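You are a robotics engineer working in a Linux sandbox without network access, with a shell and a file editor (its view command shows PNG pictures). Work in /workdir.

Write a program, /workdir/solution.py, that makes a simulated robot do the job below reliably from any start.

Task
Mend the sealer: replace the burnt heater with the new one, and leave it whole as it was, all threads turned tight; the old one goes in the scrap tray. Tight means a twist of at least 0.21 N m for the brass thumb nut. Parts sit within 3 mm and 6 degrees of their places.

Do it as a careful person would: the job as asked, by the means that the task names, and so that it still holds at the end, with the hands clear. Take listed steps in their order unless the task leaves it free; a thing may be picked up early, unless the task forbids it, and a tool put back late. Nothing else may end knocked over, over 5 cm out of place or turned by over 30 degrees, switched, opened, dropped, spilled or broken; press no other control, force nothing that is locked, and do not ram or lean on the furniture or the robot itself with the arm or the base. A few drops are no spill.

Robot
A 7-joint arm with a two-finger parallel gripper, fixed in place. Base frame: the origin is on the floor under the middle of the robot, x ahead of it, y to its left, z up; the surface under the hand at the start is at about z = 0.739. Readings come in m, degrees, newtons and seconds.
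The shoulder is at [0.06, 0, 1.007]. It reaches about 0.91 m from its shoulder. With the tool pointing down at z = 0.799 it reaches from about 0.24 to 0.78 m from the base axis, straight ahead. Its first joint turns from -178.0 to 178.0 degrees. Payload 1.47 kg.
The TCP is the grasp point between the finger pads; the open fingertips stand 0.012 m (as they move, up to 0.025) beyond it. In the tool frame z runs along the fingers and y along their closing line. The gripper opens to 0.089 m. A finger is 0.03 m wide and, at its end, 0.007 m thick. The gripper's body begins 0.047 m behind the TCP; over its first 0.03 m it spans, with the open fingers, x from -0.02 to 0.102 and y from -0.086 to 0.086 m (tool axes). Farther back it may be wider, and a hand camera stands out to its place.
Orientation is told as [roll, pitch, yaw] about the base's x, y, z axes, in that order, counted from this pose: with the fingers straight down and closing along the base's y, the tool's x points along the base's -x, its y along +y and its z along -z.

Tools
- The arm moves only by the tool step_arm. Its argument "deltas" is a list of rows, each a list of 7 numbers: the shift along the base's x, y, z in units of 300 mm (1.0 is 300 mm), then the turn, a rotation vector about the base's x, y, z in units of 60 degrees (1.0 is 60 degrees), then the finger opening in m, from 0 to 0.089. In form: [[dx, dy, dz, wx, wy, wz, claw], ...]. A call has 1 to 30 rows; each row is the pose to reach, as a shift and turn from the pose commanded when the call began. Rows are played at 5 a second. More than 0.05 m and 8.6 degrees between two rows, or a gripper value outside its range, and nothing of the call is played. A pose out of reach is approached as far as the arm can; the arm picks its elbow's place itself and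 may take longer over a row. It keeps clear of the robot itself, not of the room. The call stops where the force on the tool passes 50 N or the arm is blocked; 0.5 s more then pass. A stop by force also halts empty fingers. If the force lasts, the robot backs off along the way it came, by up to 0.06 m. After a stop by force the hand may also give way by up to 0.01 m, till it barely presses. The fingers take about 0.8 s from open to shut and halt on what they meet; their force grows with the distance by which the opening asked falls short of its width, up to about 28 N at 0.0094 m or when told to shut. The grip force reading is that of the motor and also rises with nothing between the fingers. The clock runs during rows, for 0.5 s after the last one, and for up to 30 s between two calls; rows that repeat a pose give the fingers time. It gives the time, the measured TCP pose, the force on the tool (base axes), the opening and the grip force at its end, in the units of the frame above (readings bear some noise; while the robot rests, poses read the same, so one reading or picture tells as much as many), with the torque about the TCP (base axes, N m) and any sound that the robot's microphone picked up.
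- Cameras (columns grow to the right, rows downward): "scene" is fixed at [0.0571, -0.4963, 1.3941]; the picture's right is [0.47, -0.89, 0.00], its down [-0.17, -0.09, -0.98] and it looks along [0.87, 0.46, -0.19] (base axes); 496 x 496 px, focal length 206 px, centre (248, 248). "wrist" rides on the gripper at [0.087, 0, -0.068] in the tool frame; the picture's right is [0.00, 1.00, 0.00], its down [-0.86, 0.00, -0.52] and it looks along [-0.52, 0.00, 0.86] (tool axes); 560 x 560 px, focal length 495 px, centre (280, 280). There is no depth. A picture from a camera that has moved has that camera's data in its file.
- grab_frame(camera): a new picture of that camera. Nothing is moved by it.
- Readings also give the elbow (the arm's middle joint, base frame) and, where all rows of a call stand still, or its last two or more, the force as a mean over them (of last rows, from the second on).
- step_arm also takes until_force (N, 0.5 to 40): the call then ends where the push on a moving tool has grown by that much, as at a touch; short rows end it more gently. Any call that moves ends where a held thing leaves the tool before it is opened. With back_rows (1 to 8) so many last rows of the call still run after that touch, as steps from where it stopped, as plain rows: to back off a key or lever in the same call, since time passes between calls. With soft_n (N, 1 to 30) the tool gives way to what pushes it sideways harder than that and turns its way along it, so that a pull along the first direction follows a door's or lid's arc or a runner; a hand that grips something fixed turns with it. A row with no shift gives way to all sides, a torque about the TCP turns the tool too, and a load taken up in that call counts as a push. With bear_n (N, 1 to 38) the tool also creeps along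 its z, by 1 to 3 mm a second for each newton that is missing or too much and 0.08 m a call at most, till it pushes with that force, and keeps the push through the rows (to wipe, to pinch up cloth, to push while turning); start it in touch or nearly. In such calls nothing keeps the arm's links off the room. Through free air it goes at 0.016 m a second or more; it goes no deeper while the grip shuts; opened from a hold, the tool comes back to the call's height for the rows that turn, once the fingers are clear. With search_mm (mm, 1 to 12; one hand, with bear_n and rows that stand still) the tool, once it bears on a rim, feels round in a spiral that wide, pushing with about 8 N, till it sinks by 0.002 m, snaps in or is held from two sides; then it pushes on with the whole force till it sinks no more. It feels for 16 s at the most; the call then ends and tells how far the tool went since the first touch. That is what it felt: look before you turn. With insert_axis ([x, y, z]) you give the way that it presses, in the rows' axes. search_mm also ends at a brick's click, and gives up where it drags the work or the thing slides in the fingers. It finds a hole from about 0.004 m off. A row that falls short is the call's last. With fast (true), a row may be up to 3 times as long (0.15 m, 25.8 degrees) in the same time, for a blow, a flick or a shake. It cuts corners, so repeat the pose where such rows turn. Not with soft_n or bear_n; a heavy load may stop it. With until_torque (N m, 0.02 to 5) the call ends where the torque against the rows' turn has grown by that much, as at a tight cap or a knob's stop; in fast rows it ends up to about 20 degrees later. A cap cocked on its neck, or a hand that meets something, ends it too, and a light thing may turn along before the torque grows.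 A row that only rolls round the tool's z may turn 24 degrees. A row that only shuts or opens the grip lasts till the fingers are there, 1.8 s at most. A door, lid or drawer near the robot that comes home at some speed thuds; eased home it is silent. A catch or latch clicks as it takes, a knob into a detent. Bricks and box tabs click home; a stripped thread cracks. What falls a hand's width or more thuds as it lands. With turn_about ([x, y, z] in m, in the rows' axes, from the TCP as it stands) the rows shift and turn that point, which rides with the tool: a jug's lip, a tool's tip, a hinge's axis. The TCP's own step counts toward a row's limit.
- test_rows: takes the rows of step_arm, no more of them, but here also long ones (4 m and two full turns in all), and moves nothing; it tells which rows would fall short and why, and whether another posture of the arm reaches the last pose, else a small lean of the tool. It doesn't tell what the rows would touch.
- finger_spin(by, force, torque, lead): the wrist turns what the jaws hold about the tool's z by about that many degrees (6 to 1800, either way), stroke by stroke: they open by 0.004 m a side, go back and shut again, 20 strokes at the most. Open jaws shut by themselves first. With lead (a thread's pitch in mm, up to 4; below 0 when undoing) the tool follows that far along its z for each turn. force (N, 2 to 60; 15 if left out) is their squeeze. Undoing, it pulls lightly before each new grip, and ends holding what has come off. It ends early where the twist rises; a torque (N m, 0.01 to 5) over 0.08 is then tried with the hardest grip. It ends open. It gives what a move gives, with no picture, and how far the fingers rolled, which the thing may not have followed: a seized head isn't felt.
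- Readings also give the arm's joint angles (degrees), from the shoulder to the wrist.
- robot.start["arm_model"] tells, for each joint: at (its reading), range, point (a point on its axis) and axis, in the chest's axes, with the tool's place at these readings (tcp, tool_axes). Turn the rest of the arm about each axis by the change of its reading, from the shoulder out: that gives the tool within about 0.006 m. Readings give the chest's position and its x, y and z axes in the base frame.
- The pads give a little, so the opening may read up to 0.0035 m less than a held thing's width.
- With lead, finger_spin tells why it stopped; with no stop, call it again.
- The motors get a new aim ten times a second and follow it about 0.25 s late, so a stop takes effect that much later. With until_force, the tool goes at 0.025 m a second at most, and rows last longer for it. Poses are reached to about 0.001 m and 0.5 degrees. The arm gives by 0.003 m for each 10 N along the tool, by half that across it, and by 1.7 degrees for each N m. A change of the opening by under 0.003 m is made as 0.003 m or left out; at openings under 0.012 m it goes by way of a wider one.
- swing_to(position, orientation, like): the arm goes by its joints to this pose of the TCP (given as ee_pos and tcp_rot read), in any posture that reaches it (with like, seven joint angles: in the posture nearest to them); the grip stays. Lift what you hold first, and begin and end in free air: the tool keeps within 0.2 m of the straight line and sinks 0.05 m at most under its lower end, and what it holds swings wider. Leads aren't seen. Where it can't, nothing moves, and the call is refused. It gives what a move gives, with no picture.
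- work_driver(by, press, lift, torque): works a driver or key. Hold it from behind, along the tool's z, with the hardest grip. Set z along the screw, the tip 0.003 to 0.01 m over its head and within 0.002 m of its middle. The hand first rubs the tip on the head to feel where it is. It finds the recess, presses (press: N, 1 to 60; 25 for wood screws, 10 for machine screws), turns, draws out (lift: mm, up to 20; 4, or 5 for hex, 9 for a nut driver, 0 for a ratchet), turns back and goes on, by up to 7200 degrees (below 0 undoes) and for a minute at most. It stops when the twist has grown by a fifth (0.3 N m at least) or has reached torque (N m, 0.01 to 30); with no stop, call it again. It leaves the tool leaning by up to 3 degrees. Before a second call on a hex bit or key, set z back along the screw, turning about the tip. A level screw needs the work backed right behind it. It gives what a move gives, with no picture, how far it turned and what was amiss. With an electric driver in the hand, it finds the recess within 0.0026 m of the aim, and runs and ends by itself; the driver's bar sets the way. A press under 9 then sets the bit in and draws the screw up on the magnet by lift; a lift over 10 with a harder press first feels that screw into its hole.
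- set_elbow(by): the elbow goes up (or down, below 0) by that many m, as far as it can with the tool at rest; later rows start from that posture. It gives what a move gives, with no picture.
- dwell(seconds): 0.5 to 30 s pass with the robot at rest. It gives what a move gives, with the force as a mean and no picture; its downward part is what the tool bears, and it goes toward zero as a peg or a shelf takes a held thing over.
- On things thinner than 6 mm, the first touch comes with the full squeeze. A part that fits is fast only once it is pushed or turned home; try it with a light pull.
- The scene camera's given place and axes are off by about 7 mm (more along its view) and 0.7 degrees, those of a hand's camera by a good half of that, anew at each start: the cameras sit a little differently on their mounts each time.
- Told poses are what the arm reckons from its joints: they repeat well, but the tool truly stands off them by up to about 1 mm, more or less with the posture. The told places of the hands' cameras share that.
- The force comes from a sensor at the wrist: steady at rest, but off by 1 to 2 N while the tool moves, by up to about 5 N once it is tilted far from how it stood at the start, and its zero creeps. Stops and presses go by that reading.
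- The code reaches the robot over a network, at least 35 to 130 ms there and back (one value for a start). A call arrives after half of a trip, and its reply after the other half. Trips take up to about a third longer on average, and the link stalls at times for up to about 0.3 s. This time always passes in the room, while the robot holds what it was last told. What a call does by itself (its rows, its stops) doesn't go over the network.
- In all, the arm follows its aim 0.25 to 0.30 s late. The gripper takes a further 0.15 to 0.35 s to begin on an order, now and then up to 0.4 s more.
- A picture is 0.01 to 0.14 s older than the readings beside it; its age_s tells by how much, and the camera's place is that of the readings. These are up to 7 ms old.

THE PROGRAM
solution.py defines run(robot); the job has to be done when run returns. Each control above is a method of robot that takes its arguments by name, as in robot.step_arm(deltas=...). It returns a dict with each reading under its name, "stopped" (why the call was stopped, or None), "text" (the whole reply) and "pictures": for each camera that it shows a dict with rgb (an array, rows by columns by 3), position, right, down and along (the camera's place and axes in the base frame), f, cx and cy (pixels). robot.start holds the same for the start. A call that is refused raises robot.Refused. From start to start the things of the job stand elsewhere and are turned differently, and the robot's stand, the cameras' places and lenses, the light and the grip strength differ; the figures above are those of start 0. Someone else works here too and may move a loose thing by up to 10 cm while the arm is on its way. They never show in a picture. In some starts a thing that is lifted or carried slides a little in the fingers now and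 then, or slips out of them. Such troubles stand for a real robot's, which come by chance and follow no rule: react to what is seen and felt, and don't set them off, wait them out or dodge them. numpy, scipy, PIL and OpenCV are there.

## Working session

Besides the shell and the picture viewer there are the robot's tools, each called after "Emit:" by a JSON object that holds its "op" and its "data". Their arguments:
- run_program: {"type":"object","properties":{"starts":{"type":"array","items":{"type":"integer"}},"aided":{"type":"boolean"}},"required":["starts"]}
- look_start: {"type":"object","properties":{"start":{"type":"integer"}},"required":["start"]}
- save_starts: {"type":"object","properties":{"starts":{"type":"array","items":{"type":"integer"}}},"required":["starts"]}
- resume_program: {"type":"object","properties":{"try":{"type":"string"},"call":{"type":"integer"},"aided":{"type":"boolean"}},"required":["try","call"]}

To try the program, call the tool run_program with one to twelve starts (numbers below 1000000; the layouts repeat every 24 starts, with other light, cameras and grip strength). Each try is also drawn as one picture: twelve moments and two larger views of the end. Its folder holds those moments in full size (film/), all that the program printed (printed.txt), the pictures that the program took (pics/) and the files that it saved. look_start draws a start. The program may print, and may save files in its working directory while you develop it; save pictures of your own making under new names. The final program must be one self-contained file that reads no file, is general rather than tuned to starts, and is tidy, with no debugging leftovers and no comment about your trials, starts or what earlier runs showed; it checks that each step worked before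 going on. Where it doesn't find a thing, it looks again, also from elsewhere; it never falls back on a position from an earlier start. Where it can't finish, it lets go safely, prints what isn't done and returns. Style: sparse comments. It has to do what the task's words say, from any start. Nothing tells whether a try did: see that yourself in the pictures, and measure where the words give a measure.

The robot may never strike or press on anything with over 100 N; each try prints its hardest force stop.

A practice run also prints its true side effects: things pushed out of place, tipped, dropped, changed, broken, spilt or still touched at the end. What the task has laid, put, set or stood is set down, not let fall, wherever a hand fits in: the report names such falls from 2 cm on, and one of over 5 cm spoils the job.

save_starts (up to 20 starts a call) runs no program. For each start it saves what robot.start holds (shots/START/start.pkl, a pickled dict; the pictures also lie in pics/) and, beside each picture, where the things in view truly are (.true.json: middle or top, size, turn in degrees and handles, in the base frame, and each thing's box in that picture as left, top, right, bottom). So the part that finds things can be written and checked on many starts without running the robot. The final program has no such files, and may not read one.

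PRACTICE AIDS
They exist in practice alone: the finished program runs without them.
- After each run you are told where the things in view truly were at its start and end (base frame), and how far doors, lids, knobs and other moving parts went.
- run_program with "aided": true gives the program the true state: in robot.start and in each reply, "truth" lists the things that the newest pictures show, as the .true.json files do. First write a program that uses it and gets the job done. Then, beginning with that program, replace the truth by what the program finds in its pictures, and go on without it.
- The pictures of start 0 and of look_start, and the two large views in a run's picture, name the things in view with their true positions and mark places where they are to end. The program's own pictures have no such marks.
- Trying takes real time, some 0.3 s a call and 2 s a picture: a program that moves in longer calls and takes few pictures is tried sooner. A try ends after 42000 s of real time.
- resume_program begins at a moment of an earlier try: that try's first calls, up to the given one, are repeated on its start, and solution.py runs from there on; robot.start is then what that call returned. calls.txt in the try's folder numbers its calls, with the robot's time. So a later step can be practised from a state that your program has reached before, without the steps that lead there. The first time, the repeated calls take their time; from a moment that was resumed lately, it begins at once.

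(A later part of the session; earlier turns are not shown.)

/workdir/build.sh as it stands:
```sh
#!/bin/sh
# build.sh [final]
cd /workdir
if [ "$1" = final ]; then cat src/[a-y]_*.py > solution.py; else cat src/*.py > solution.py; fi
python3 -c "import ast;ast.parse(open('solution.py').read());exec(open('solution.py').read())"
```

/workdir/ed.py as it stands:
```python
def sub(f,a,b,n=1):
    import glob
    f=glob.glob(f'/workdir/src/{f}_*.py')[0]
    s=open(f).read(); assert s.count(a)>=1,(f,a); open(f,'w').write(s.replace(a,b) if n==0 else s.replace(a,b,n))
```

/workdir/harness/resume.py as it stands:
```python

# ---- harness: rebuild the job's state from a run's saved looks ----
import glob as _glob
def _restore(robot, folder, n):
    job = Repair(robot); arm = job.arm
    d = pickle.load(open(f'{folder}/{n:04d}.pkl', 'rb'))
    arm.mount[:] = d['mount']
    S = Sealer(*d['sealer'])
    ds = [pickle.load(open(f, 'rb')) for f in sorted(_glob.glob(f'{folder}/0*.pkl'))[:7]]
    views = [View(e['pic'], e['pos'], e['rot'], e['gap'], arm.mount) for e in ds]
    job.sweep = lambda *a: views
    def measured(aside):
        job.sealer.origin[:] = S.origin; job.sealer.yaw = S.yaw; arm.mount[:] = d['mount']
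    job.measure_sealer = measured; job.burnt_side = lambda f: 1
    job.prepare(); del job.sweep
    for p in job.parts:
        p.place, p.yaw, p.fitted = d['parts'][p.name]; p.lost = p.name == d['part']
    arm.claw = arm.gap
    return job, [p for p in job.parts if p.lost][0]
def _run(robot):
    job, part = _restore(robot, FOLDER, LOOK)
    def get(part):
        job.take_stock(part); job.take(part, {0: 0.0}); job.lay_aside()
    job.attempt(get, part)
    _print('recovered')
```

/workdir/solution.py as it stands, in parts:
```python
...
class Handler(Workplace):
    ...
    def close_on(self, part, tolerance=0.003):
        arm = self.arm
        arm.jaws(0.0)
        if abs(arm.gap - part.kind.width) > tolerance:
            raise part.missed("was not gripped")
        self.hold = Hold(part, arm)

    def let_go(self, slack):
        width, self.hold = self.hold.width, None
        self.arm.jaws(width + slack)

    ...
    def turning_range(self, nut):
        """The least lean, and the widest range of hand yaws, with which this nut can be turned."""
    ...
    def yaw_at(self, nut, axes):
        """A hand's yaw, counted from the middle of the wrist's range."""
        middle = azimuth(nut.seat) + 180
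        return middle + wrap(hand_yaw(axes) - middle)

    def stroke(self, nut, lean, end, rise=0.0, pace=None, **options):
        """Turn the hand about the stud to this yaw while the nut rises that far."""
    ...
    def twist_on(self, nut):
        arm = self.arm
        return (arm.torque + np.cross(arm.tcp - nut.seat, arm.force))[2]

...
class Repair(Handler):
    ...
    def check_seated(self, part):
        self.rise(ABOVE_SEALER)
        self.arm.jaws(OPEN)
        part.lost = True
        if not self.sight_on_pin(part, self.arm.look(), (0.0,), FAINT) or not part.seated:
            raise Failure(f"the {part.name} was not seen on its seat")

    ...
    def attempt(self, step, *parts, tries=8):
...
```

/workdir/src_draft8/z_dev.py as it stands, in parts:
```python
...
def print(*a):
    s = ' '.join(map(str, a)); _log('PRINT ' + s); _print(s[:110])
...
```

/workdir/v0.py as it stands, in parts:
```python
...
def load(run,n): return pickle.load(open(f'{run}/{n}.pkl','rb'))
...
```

```bash
cd /workdir && cp solution.py final_064.py; python3 - <<'E'
import glob,json
from PIL import Image,ImageDraw
import numpy as np
fs=sorted(glob.glob('runs/065_start227/pics/*_wrist.png'))[-8:]+sorted(glob.glob('runs/065_start226/pics/*_wrist.png'))[-2:]
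c=[]
for f in sorted(glob.glob('runs/065_start233/pics/*_wrist.png')):
    j=json.load(open(f[:-3]+'json'))
    c.append((f,j))
print(list(c[0][1].keys()))
W=Image.new('RGB',(4*330,3*330))
for i,f in enumerate(fs):
    m=Image.open(f).convert('RGB').resize((330,330),Image.LANCZOS); ImageDraw.Draw(m).text((4,4),f[9:],fill=(0,255,0))
    W.paste(m,((i%4)*330,(i//4)*330))
for i,f in enumerate(sorted(glob.glob('runs/065_start233/film/*'))[-2:]):
    m=Image.open(f).convert('RGB'); print(m.size); W.paste(m.resize((330,330),Image.LANCZOS),((2+i)*330,660))
W.save('pics/chk065.png')
E
grep -n grab runs/065_start227/calls.txt | tail -9; cat tt.py
```

```text
['position', 'right', 'down', 'along', 'f', 'cx', 'cy', 'age_s']
(640, 400)
(640, 400)
384:384 747.0 s grab_frame
387:387 751.4 s grab_frame
449:449 885.7 s grab_frame
469:469 917.0 s grab_frame
489:489 947.0 s grab_frame
508:508 978.0 s grab_frame
530:530 1010.4 s grab_frame
549:549 1037.6 s grab_frame
573:573 1068.3 s grab_frame
import sys,glob,re
for lg in sorted(glob.glob(f'runs/{sys.argv[1]}/log.txt')):
    ls=[l for l in open(lg)]
    out=[];cur=None
    for l in ls:
        w=l.split()
        if len(w)<7 or not w[3].startswith('p'): continue
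        if not w[2].startswith('turn_tight'): continue
        z=float(w[3].split(',')[2]); u=float(w[3][1:].split(',')[0]); yaw=float(w[4].split(',')[2]); T=float(w[6].split(',')[2]); F=float(w[5].split(',')[2])
        if w[2].endswith('grip_on_stud.close_on.jaws'): cur=dict(u=u,y0=yaw,sd=[],T=[],z=[],F=[]); out.append(cur)
        elif w[2].endswith('screw_down.stroke'): cur['sd'].append(round((cur['y0']-yaw+20)%360-20))
        elif w[2].endswith('tighten.stroke'): cur['T'].append(round(T*100)); cur['z'].append(z); cur['F'].append(abs(F))
    print(lg[9:-8])
    for c in out: print('   ','L' if c['u']>0 else 'R',c['sd'],c['T'],'dz %.1f F %.0f'%(max(c['z'] or [0])-min(c['z'] or [0]),max(c['F'] or [0])))
```

View /workdir/pics/chk065.png

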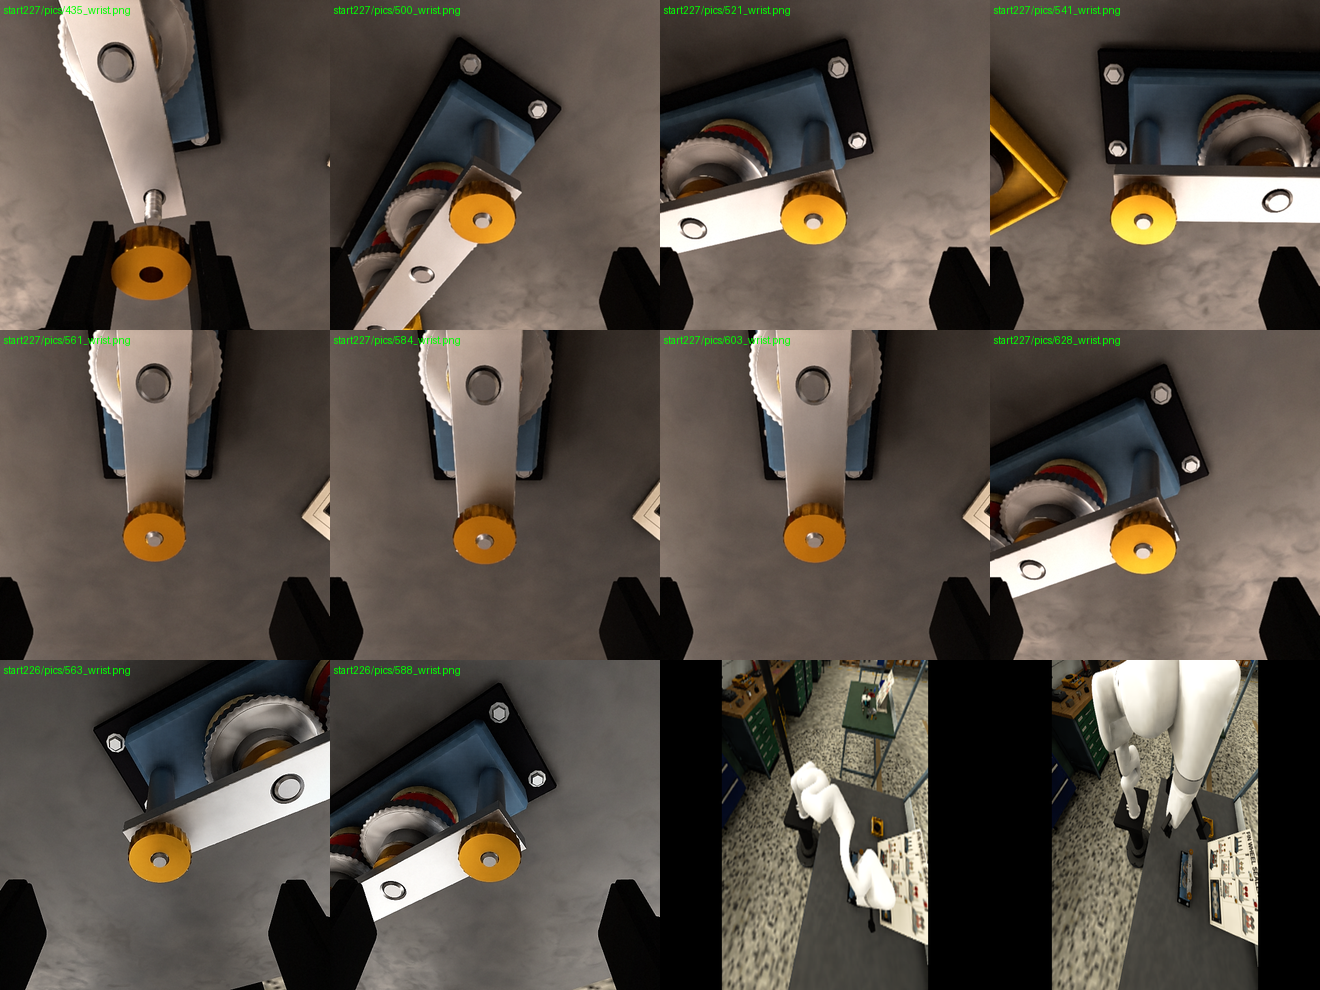

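```bash
cd /workdir && sed -n 488,512p runs/065_start227/calls.txt | tr '\n' ';'; ./build.sh
```

```text
488 946.9 s step_arm;489 947.0 s grab_frame;490 951.1 s step_arm;491 952.8 s step_arm;492 954.8 s step_arm;493 956.3 s step_arm;494 957.4 s step_arm;495 958.7 s step_arm;496 960.5 s step_arm;497 961.9 s step_arm;498 963.0 s step_arm;499 964.8 s step_arm;500 965.9 s step_arm;501 966.9 s step_arm;502 967.9 s step_arm;503 969.0 s step_arm;504 969.8 s step_arm;505 972.7 s step_arm;506 973.7 s step_arm;507 978.0 s step_arm;508 978.0 s grab_frame;509 979.9 s step_arm;510 981.5 s step_arm;511 983.6 s step_arm;512 985.6 s step_arm;
```

Emit:
{"op": "run_program", "data": {"starts": [227], "aided": false}}

```text
start 227: the program ran to its end; ended at 984 s after 518 calls; force stops 0; side effects: none; picture: runs/066_start227/film.png
truly, at the start (base frame, m): insulating washer middle [0.602, 0.341, 0.783], turned -42.0 degrees; heater middle [0.537, 0.222, 0.749], turned 35.0 degrees; heater middle [0.602, 0.341, 0.799], turned -42.0 degrees; knurled fin wheel middle [0.551, 0.387, 0.824], turned -42.0 degrees; knurled fin wheel middle [0.602, 0.341, 0.824], turned -42.0 degrees; bearing bridge middle [0.577, 0.364, 0.855], turned -42.0 degrees; brass thumb nut middle [0.503, 0.431, 0.868], turned -42.0 degrees; brass thumb nut middle [0.651, 0.297, 0.868], turned -42.0 degrees; scrap tray top [0.36, 0.497, 0.742], turned -100.0 degrees
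truly, at the end (base frame, m): knurled fin wheel middle [0.551, 0.387, 0.824], turned -42.0 degrees; knurled fin wheel middle [0.602, 0.341, 0.824], turned -42.0 degrees; bearing bridge middle [0.576, 0.364, 0.855], turned -42.0 degrees; brass thumb nut middle [0.503, 0.431, 0.868], turned -27.0 degrees; brass thumb nut middle [0.651, 0.297, 0.868], turned -23.0 degrees; burnt heater middle [0.361, 0.497, 0.753], turned -40.0 degrees; scrap tray top [0.36, 0.497, 0.742], turned -100.0 degrees
The sealer is mended.
```

```bash
cd /workdir && python3 tt.py '066_*'; grep -E "^(49[0-9]|50[0-9]) " runs/066_start227/log.txt | sed -e 's/ q[-0-9,]* / /' | cut -c1-190; L=$(ls runs/066_start227/*.pkl | tail -1 | xargs basename | sed 's/^0*//;s/.pkl//'); cat > harness/t227.py <<'E'

def _run(robot):
    d = pickle.load(open(f'{FOLDER}/{LOOK:04d}.pkl', 'rb'))
    job, nut = _restore(robot, FOLDER, LOOK); arm = job.arm; nut.lost = False
    _print({k: v for k, v in robot.start.items() if k in ('ee_pos', 'tcp_rot', 'wrist_force', 'torque', 'finger_gap', 'stopped', 'joint angles')})
    lean, low, high = job.turning_range(nut); nut.place = nut.seat
    start = job.yaw_at(nut, arm.axes); _print(lean, low, high, start)
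    idle = job.twist_on(nut); job.close_on(nut); tw = []
    for yaw in start - np.arange(2, 25, 2):
        job.stroke(nut, lean, yaw, pace=3); tw.append(round(float(job.twist_on(nut) - idle), 2))
    _print(idle, tw)
    job.let_go(.014); job.check_seated(nut)
    for _ in range(4): job.attempt(job.turn_tight, nut)
E
cat harness/resume.py harness/t227.py >> solution.py && echo "FOLDER='/workdir/runs/066_start227'; LOOK=$L" >> solution.py
```

```text
start227
    R [44] [18, 15, 17, 12, 6, 18, 23, 33, 37, 44] dz 0.6 F 1
    L [46] [19, 13, 12, 4, 20, 28, 29, 35, 40] dz 0.9 F 1
    R [1] [25, 27, 25, 12, 22, 17, 15, 11, 17, 20, 26, 32, 38, 41] dz 0.5 F 3
490 LOOK turn_tight.check_seated left thumb nut
491 t950 turn_tight.grip_on_stud.go_over p-100.2,0.5,180.3 r0.0,-0.1,-43.1 F0.1,-0.6,0.5 T0.07,-0.07,-0.01 g88.8  
492 t951 turn_tight.grip_on_stud.reach_down.travel p-100.2,0.1,176.4 r0.0,-0.1,-43.1 F-0.2,-0.6,0.8 T0.09,-0.04,-0.01 g45.3  
493 t953 turn_tight.grip_on_stud.reach_down p-100.0,-0.1,149.5 r0.0,-0.1,-43.1 F0.2,-0.8,0.9 T0.07,-0.10,-0.01 g45.3  
494 t954 turn_tight.grip_on_stud.close_on.jaws p-99.9,0.2,149.4 r0.0,-0.1,-43.1 F-0.4,1.8,0.8 T0.05,-0.04,-0.03 g30.0  
495 t955 turn_tight.screw_down.stroke p-99.8,0.3,149.3 r0.0,-0.1,-43.9 F0.3,0.0,0.9 T0.05,-0.08,-0.20 g30.0  stopped in row 3: the torque grew by the amount asked; the com
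496 t956 turn_tight.tighten.regrip.let_go.jaws p-99.8,0.3,149.4 r0.1,-0.1,-43.4 F0.1,-0.6,1.0 T0.06,-0.07,-0.01 g38.7  
497 t958 turn_tight.tighten.regrip.stroke p-99.8,-0.0,149.1 r0.0,0.0,-132.9 F-0.0,-0.6,1.3 T0.08,-0.05,-0.01 g38.7  
498 t960 turn_tight.tighten.regrip.close_on.jaws p-100.1,-0.0,149.1 r0.0,0.0,-132.9 F0.2,-1.0,1.1 T0.08,-0.17,-0.03 g30.0  
499 t961 turn_tight.tighten.stroke p-100.1,-0.0,149.1 r0.0,0.0,-134.4 F-0.0,-0.5,1.0 T0.02,-0.12,0.25 g30.0  
500 t962 turn_tight.tighten.stroke p-100.1,-0.0,149.0 r0.0,0.0,-136.3 F-0.1,-0.7,1.0 T0.06,-0.12,0.27 g30.0  
501 t963 turn_tight.tighten.stroke p-100.3,-0.1,148.9 r0.0,0.0,-138.3 F-0.0,-0.6,1.0 T0.06,-0.08,0.25 g30.0  
502 t965 turn_tight.tighten.stroke p-100.2,-0.2,148.7 r-0.1,0.0,-140.5 F-0.6,0.2,-1.1 T0.24,0.08,0.12 g30.0  
503 t966 turn_tight.tighten.stroke p-100.2,-0.5,148.6 r-0.1,-0.1,-142.2 F0.4,-1.4,-2.1 T0.06,-0.07,0.22 g29.7  
504 t967 turn_tight.tighten.stroke p-100.1,-0.5,148.6 r-0.1,-0.2,-144.4 F0.6,-1.5,-2.3 T0.00,-0.12,0.17 g29.7  
505 t968 turn_tight.tighten.stroke p-100.1,-0.5,148.6 r-0.1,-0.3,-146.5 F-0.0,-1.1,-2.6 T0.02,-0.03,0.15 g29.7  
506 t969 turn_tight.tighten.stroke p-100.2,-0.3,148.6 r-0.2,0.2,-148.5 F0.1,-0.6,-2.7 T-0.01,-0.11,0.11 g29.7  
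507 t970 turn_tight.tighten.stroke p-100.0,-0.6,148.6 r-0.1,0.0,-150.5 F-0.0,-0.8,-2.8 T0.04,-0.05,0.17 g29.1  
508 t971 turn_tight.tighten.stroke p-100.0,-0.4,148.7 r-0.1,-0.1,-152.5 F1.0,-3.6,-1.6 T0.01,-0.02,0.20 g29.1  
509 t972 turn_tight.tighten.stroke p-100.0,-0.3,148.7 r-0.1,-0.2,-154.1 F0.5,-0.9,-2.5 T0.03,-0.13,0.26 g28.8  
```

Emit:
{"op": "resume_program", "data": {"try": "065_start227", "call": 497, "aided": true}}

```text
start 227: the program ran to its end; ended at 1184 s after 153 calls; force stops 0; side effects: none; picture: runs/067_start227/film.png
truly, at the start (base frame, m): insulating washer middle [0.602, 0.341, 0.783], turned -42.0 degrees; heater middle [0.537, 0.222, 0.749], turned 35.0 degrees; heater middle [0.602, 0.341, 0.799], turned -42.0 degrees; knurled fin wheel middle [0.551, 0.387, 0.824], turned -42.0 degrees; knurled fin wheel middle [0.602, 0.341, 0.824], turned -42.0 degrees; bearing bridge middle [0.577, 0.364, 0.855], turned -42.0 degrees; brass thumb nut middle [0.503, 0.431, 0.868], turned -42.0 degrees; brass thumb nut middle [0.651, 0.297, 0.868], turned -42.0 degrees; scrap tray top [0.36, 0.497, 0.742], turned -100.0 degrees
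truly, at the end (base frame, m): insulating washer middle [0.551, 0.387, 0.783], turned -42.0 degrees; insulating washer middle [0.602, 0.341, 0.783], turned -42.0 degrees; heater middle [0.551, 0.387, 0.799], turned 80.0 degrees; heater middle [0.602, 0.341, 0.799], turned -42.0 degrees; knurled fin wheel middle [0.551, 0.387, 0.824], turned -42.0 degrees; knurled fin wheel middle [0.602, 0.341, 0.824], turned -42.0 degrees; bronze wheel collar middle [0.602, 0.341, 0.843], turned -42.0 degrees; bearing bridge middle [0.577, 0.365, 0.855], turned -42.0 degrees; brass thumb nut middle [0.503, 0.431, 0.868], turned -24.0 degrees; brass thumb nut middle [0.651, 0.297, 0.868], turned -22.0 degrees; burnt heater middle [0.361, 0.497, 0.753], turned -40.0 degrees; scrap tray top [0.36, 0.497, 0.742], turned -100.0 degrees; leaflet middle [0.794, 0.581, 0.871], turned -62.0 degrees; scrap tray middle [0.36, 0.497, 0.753], turned -100.0 degrees
{'stopped': None, 'ee_pos': [0.6511, 0.2968, 0.8885], 'tcp_rot': [-0.1, 0.1, -133.1], 'wrist_force': [0.0, -0.9, 0.7], 'torque': [-0.02, -0.04, -0.03], 'finger_gap': 0.0297, 'joint angles': [22.0, 43.1, 7.3, 68.2, -5.2, 69.0, -17.7]}
0 96.68652592022545 316.68652592022545 226.9001745330138
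-0.02993546067647049 [0.2, 0.17, 0.03, 0.11, 0.14, 0.18, 0.21, 0.15, 0.19, 0.23, 0.27, 0.31]
Trying again: the right thumb nut did not get tight
Trying again: the right thumb nut did not get tight
```

```bash
cd /workdir && python3 tt.py '067_*'; grep -v FIND runs/067_start227/log.txt | grep -B16 -m1 "did not get tight" | sed -e 's/ q[-0-9,]* / /' | cut -c1-170; python3 tt.py '055_*' | grep -E "R \[[0-9]\]"; python3 tt.py '053_*' | grep -E "R \[[0-9]\]"
```

```text
start227
    R [1] [-6, 7, 10, 14, 17, -7] dz 0.3 F 4
    R [2] [13, 12, 10, -11, -2, 11] dz 1.0 F 6
    R [3] [4, -6, 7, -2, 15, 20, 23, 28, 32, 33, 36] dz 0.1 F 1
    R [0] [32, 28, 25, 15, 20, 16, 13, 9, 7, 24, 34, 41] dz 0.9 F 1
    R [0] [31, 17, 29, 25, 22, 18, 14, 12, 7, 17, 28, 36, 46] dz 0.7 F 3
    R [1] [34, 30, 28, 15, 26, 19, 20, 15, 10, 5, 18, 30, 41, 51] dz 0.7 F 3
19 t998 turn_tight.grip_on_stud.reach_down.travel p-99.8,0.1,177.0 r0.2,-0.3,-43.4 F0.3,-0.3,0.8 T0.00,-0.06,-0.01 g45.6  
20 t1000 turn_tight.grip_on_stud.reach_down p-100.6,0.0,149.5 r0.1,-0.3,-43.4 F0.2,-0.4,0.9 T0.03,-0.06,-0.02 g45.6  
21 t1002 turn_tight.grip_on_stud.close_on.jaws p-100.1,0.2,149.7 r0.2,-0.3,-43.4 F0.1,-1.4,1.2 T0.14,-0.20,-0.01 g30.0  
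22 t1003 turn_tight.screw_down.stroke p-100.0,0.2,149.3 r0.2,-0.3,-44.0 F0.4,-0.1,0.5 T0.02,-0.09,-0.18 g29.7  stopped in row 3: the torque grew by the amount asked; the 
23 t1004 turn_tight.tighten.regrip.let_go.jaws p-100.0,0.2,150.0 r0.2,-0.3,-43.5 F0.2,-0.5,0.5 T0.04,-0.07,-0.02 g38.7  
24 t1006 turn_tight.tighten.regrip.stroke p-99.7,0.2,149.3 r-0.1,-0.2,-133.0 F0.2,-0.2,0.4 T0.02,-0.05,-0.01 g38.7  
25 t1007 turn_tight.tighten.regrip.close_on.jaws p-100.2,-0.0,148.4 r-0.1,-0.2,-133.0 F-1.7,0.7,0.6 T0.08,0.09,-0.06 g29.1  
26 t1009 turn_tight.tighten.stroke p-100.2,-0.0,148.5 r-0.1,-0.2,-134.7 F-0.3,-0.1,-0.9 T0.02,-0.24,-0.06 g29.1  
27 t1010 turn_tight.tighten.stroke p-100.3,0.0,148.5 r-0.2,-0.3,-136.7 F-0.3,-0.0,-3.5 T0.08,0.05,0.07 g29.1  
28 t1011 turn_tight.tighten.stroke p-100.3,-0.1,148.5 r-0.2,0.2,-138.6 F0.6,-0.7,-2.2 T-0.04,-0.17,0.10 g29.1  
29 t1012 turn_tight.tighten.stroke p-100.2,-0.0,148.6 r-0.2,0.1,-140.7 F0.2,-0.6,-2.0 T0.00,-0.07,0.14 g29.1  
30 t1013 turn_tight.tighten.stroke p-100.2,-0.0,148.6 r-0.2,0.1,-142.6 F-0.0,-0.8,-1.8 T0.02,-0.06,0.17 g29.1  
31 t1014 turn_tight.tighten.stroke p-100.2,-0.0,148.8 r-0.1,0.1,-144.7 F-0.2,-0.9,-1.9 T0.03,-0.11,-0.07 g29.1  
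32 t1015 back_off p-100.2,-0.0,148.8 r-0.1,0.1,-144.8 F-0.1,-0.7,-1.9 T-0.02,-0.05,-0.14 g29.1  
33 t1017 back_off.jaws p-100.4,0.2,150.0 r-0.1,0.0,-144.8 F0.0,-0.1,0.7 T0.02,-0.02,-0.01 g39.3  
34 t1018 back_off p-99.9,0.3,178.5 r-0.1,0.1,-144.7 F0.1,-0.3,0.6 T0.02,-0.03,-0.01 g39.3  
PRINT Trying again: the right thumb nut did not get tight
    R [0] [25, 22, 22, 19, 18, 12, 6, 6, 15, 28, 32, 39] dz 0.8 F 1
    R [0] [13, 8, 10, -1, 12, 26, 30, 30, 36, 40] dz 0.4 F 3
    R [1] [12, 7, 3, 2, 3, 3] dz 1.4 F 3
    R [0] [20, 19, 12, 8, 15, 22, 25, 12, 35, 35, 43] dz 0.7 F 3
    R [2] [13, 3, 8, 18, 18, 20, 31, 30, 33, 37, 47] dz 0.1 F 0
    R [1] [12, 10, 12, 18, 21, 26, 26, 31, 36, 39] dz 0.4 F 5
    R [1] [27, 21, 15, 14, 11, 21, 29, 33, 34, 41, 44] dz 1.0 F 3
    R [1] [11, 5, 20, 21, 24, 27, 31, 38, 39] dz 0.2 F 2
    R [0] [13, 8, 11, 22, 25, 28, 29, 32, 36, 39] dz 0.6 F 4
    R [0] [16, 12, 3, 18, 21, 23, 27, 30, 35, 38] dz 0.4 F 2
    R [0] [18, 14, 8, 19, 22, 25, 14, 33, 33, 41] dz 0.4 F 3
    R [1] [29, 27, 24, 18, 3, 16, 9, 18, 23, 29, 37, 41] dz 0.4 F 3
    R [1] [16, 5, 5, 16, 17, 22, 27, 28, 30, 33, 41] dz 0.4 F 5
    R [1] [22, 26, 24, 19, 12, 11, 7, 23, 25, 34, 37, 36] dz 0.4 F 4
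    R [5] [32, 37, 35] dz 0.2 F 0
    R [1] [20, 15, 11, 4, 18, 19, 22, 28, 27, 33, 39] dz 1.0 F 4
    R [1] [15, 12, 2, 14, 14, 22, 24, 28, 36, 24, 42, 49] dz 0.8 F 4
    R [1] [15, 9, 7, 15, 21, 22, 26, 27, 32, 35, 38] dz 0.4 F 1
    R [1] [10, 5, 11, 12, 21, 22, 26, 30, 34, 35] dz 0.2 F 3
    R [1] [9, 14, 17, 21, 20, 26, 27, 32, 38] dz 0.3 F 1
    R [1] [17, 7, 4, -2, 25, 37, 36] dz 0.1 F 0
    R [1] [7, 3, 18, 21, 24, 26, 27, 33, 38, 42] dz 0.0 F 1
```

```bash
cd /workdir && python3 - <<'E'
import numpy as np
def rd(f):
    ls=[l.split() for l in open(f) if l[0].isdigit()]
    t=np.array([float(l[1]) for l in ls]); return [(int(l[0]),round(d,1),l[3][0]) for l,d in zip(ls,np.diff(t,prepend=0))]
a=rd('runs/065_start227/calls.txt'); b=rd('runs/066_start227/calls.txt')
names={int(l.split()[0]):l.split()[2] for l in open('runs/066_start227/log.txt') if l[0].isdigit()}
print([(x[0],x[1],y[1],names.get(y[0])[-40:]) for x,y in zip(a[:455],b) if abs(x[1]-y[1])>0.45 and x[2]!='g'][:30])
print(' '.join(f'\n{n}:' if k=='g' else str(d) for n,d,k in a[448:]))
E
```

```text
[(14, np.float64(2.2), np.float64(1.3), 'prepare.sweep.swing'), (15, np.float64(1.6), np.float64(0.9), 'prepare.sweep'), (17, np.float64(1.4), np.float64(2.1), 'prepare.sweep.swing'), (18, np.float64(0.8), np.float64(1.7), 'prepare.sweep'), (20, np.float64(2.2), np.float64(1.4), 'prepare.sweep.swing'), (21, np.float64(1.6), np.float64(0.9), 'prepare.sweep'), (24, np.float64(2.4), np.float64(3.2), 'prepare.measure_sealer.swing'), (28, np.float64(2.0), np.float64(1.3), 'prepare.measure_sealer.look_from.travel'), (46, np.float64(1.6), np.float64(0.8), 'repare.measure_sealer.feel_bridge.travel'), (47, np.float64(2.4), np.float64(1.6), 'repare.measure_sealer.feel_bridge.travel'), (48, np.float64(13.0), np.float64(12.2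), 'remove.unscrew.grip_on_stud.go_over'), (50, np.float64(1.6), np.float64(1.0), 'e.unscrew.grip_on_stud.reach_down.travel'), (52, np.float64(1.5), np.float64(2.4), 'emove.unscrew.grip_on_stud.close_on.jaws'), (89, np.float64(1.2), np.float64(1.7), 'remove.unscrew.regrip.close_on.jaws'), (122, np.float64(1.9), np.float64(1.4), 'emove.unscrew.grip_on_stud.close_on.jaws'), (168, np.float64(1.7), np.float64(1.2), 'remove.unscrew.regrip.let_go.jaws'), (186, np.float64(1.2), np.float64(1.7), 'remove.lay_aside.set_down.let_go.jaws'), (192, np.float64(2.0), np.float64(1.4), 'remove.lift_off.close_on.jaws'), (212, np.float64(1.0), np.float64(1.6), 'remove.lift_off.reach_down.travel'), (254, np.float64(2.3), np.float64(1.7), 'fit.let_go.jaws'), (267, np.float64(2.1), np.float64(1.3), 'fit.slide_on.travel'), (270, np.float64(2.3), np.float64(1.3), 'fit.let_go.jaws'), (284, np.float64(4.7), np.float64(6.1), 'fit.slide_on'), (285, np.float64(3.5), np.float64(1.6), 'fit.let_go.jaws'), (288, np.float64(1.7), np.float64(0.0), 'fit.check_seated'), (289, np.float64(1.6), np.float64(3.9), 'fit.take.pick_up.go_over'), (291, np.float64(3.8), np.float64(2.1), 'fit.take.pick_up.reach_down.travel'), (294, np.float64(2.0), np.float64(0.1), 'fit.take.pick_up.sight'), (295, np.float64(2.0), np.float64(1.4), 'fit.take.pick_up.travel'), (297, np.float64(1.4), np.float64(0.0), 'fit.slide_on.check_hold.has_slid')]

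449: 5.5 1.0 2.1 2.0 2.8 1.2 1.5 1.2 1.0 1.0 1.1 1.0 1.9 1.0 1.0 1.0 2.1 1.3 1.6 
469: 5.0 1.5 2.1 2.0 3.0 1.3 1.4 1.3 1.0 1.0 1.0 1.1 1.0 1.1 1.0 1.0 1.4 1.3 1.4 
489: 4.1 1.7 2.0 1.5 1.1 1.3 1.8 1.4 1.1 1.8 1.1 1.0 1.0 1.1 0.8 2.9 1.0 4.3 
508: 1.9 1.6 2.1 2.0 1.3 1.2 1.9 1.4 1.0 1.1 1.0 1.8 1.1 1.0 1.0 1.1 1.0 0.8 2.5 1.1 4.4 
530: 1.9 1.6 2.0 2.0 1.6 1.2 1.7 1.5 1.1 1.0 1.0 1.1 1.0 1.1 0.8 1.2 1.0 4.3 
549: 1.9 1.6 2.0 1.2 1.7 1.0 1.8 1.2 1.0 1.1 1.0 1.0 1.1 1.0 1.8 1.1 1.0 1.0 1.1 1.0 2.4 1.2 1.5 
573: 1.9 1.8
```

```bash
cd /workdir && sed -n 280,291p runs/065_start227/calls.txt | tr '\n' ';'; cat > solution.py <<'E'
def run(robot):
    print(robot.start['text'][:600])
    g = robot.start['finger_gap']
    print(robot.step_arm(deltas=[[0,0,0,0,0,0,0]]*3, bear_n=8, search_mm=3)['text'][:700])
E
```

```text
280 545.9 s step_arm;281 549.4 s step_arm;282 549.5 s grab_frame;283 550.7 s step_arm;284 555.4 s step_arm;285 558.9 s step_arm;286 560.6 s step_arm;287 562.4 s step_arm;288 564.1 s step_arm;289 565.7 s step_arm;290 565.8 s grab_frame;291 569.6 s step_arm;
```

Emit:
{"op": "resume_program", "data": {"try": "065_start227", "call": 284, "aided": true}}

```text
start 227: the program ran to its end; ended at 559 s after 1 calls; force stops 0; side effects: fin collar0 is still touched; picture: runs/068_start227/film.png
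truly, at the start (base frame, m): insulating washer middle [0.602, 0.341, 0.783], turned -42.0 degrees; heater middle [0.537, 0.222, 0.749], turned 35.0 degrees; heater middle [0.602, 0.341, 0.799], turned -42.0 degrees; knurled fin wheel middle [0.551, 0.387, 0.824], turned -42.0 degrees; knurled fin wheel middle [0.602, 0.341, 0.824], turned -42.0 degrees; bearing bridge middle [0.577, 0.364, 0.855], turned -42.0 degrees; brass thumb nut middle [0.503, 0.431, 0.868], turned -42.0 degrees; brass thumb nut middle [0.651, 0.297, 0.868], turned -42.0 degrees; scrap tray top [0.36, 0.497, 0.742], turned -100.0 degrees
truly, at the end (base frame, m): insulating washer middle [0.551, 0.387, 0.783], turned -42.0 degrees; heater middle [0.551, 0.387, 0.799], turned 80.0 degrees; knurled fin wheel middle [0.551, 0.387, 0.824], turned -42.0 degrees; knurled fin wheel middle [0.602, 0.341, 0.824], turned -42.0 degrees; bronze wheel collar middle [0.551, 0.388, 0.843], turned -42.0 degrees; bronze wheel collar middle [0.602, 0.341, 0.843], turned -42.0 degrees; bearing bridge middle [0.62, 0.055, 0.743], turned -42.0 degrees; brass thumb nut middle [0.394, 0.312, 0.746], turned -2.0 degrees; brass thumb nut middle [0.658, 0.157, 0.746], turned 7.0 degrees; burnt heater middle [0.361, 0.497, 0.753], turned -40.0 degrees; scrap tray top [0.36, 0.497, 0.742], turned -100.0 degrees; scrap tray middle [0.36, 0.497, 0.753], turned -100.0 degrees; leaflet middle [0.794, 0.581, 0.871], turned -62.0 degrees
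time_s: 555.4
ee_pos: [0.549, 0.3893, 0.8756]
tcp_rot: [-0.3, 0.3, 137.6]
wrist_force: [0.6, -0.9, 1.3]
torque: [0.03, -0.05, -0.01]
finger_gap: 0.0321
grip_force: 27.8
joint angles: [29.9, 35.2, 11.6, 83.8, -7.8, 61.4, 85.5]
elbow: [0.2379, 0.1139, 1.2171]
joints allow a turn about the tool's z of: [100.0, -280.0]
chest position: [-0.0002, -0.0001, 1.0069]
chest axes: [[1.0, 0.0, 0.0], [0.0, 1.0, 0.0], [0.0, 0.0, 1.0]]
stopped in row 21: the force on the tool changed by as much as was asked; the commanded pose now lies on the row's line, as far along as the tool got
time_s: 559.3
ee_pos: [0.5505, 0.3891, 0.8653]
tcp_rot: [0.0, 0.1, 137.8]
wrist_force: [0.9, -0.9, 1.2]
mean force: [1.55, -1.7, 4.94]
torque: [0.1, 0.04, -0.01]
finger_gap: 0.0321
grip_force: 27.9
joint angles: [29.9, 36.4, 11.4, 83.7, -7.8, 60.8, 85.2]
elbow: [0.241, 0.1159, 1.2121]
joints allow a turn about the tool's z of: [100.0, -280.0]
the tool went since the first touch: [0.0004, -0.0001, -0.01]
chest position: [-0.0002, -0.0001, 1.0069]
chest axes: [[1.0, 0.0, 0.0], [0.0, 1.0, 0.0], [0.0, 0.0, 1.0]]
stopped in row 3: it sank and bears again, or is held from two sides; the commanded pose is now the measured one
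```

```bash
cd /workdir && python3 - <<'E'
from ed import sub
sub('f',"""            if len(twists) > 5 and np.mean(twists) < 0.08:
                return False
""","")
E
./build.sh final && diff solution.py final_064.py; grep -c "development hooks" solution.py
```

```text
1429a1430,1431
>             if len(twists) > 5 and np.mean(twists) < 0.08:
>                 return False
0
```

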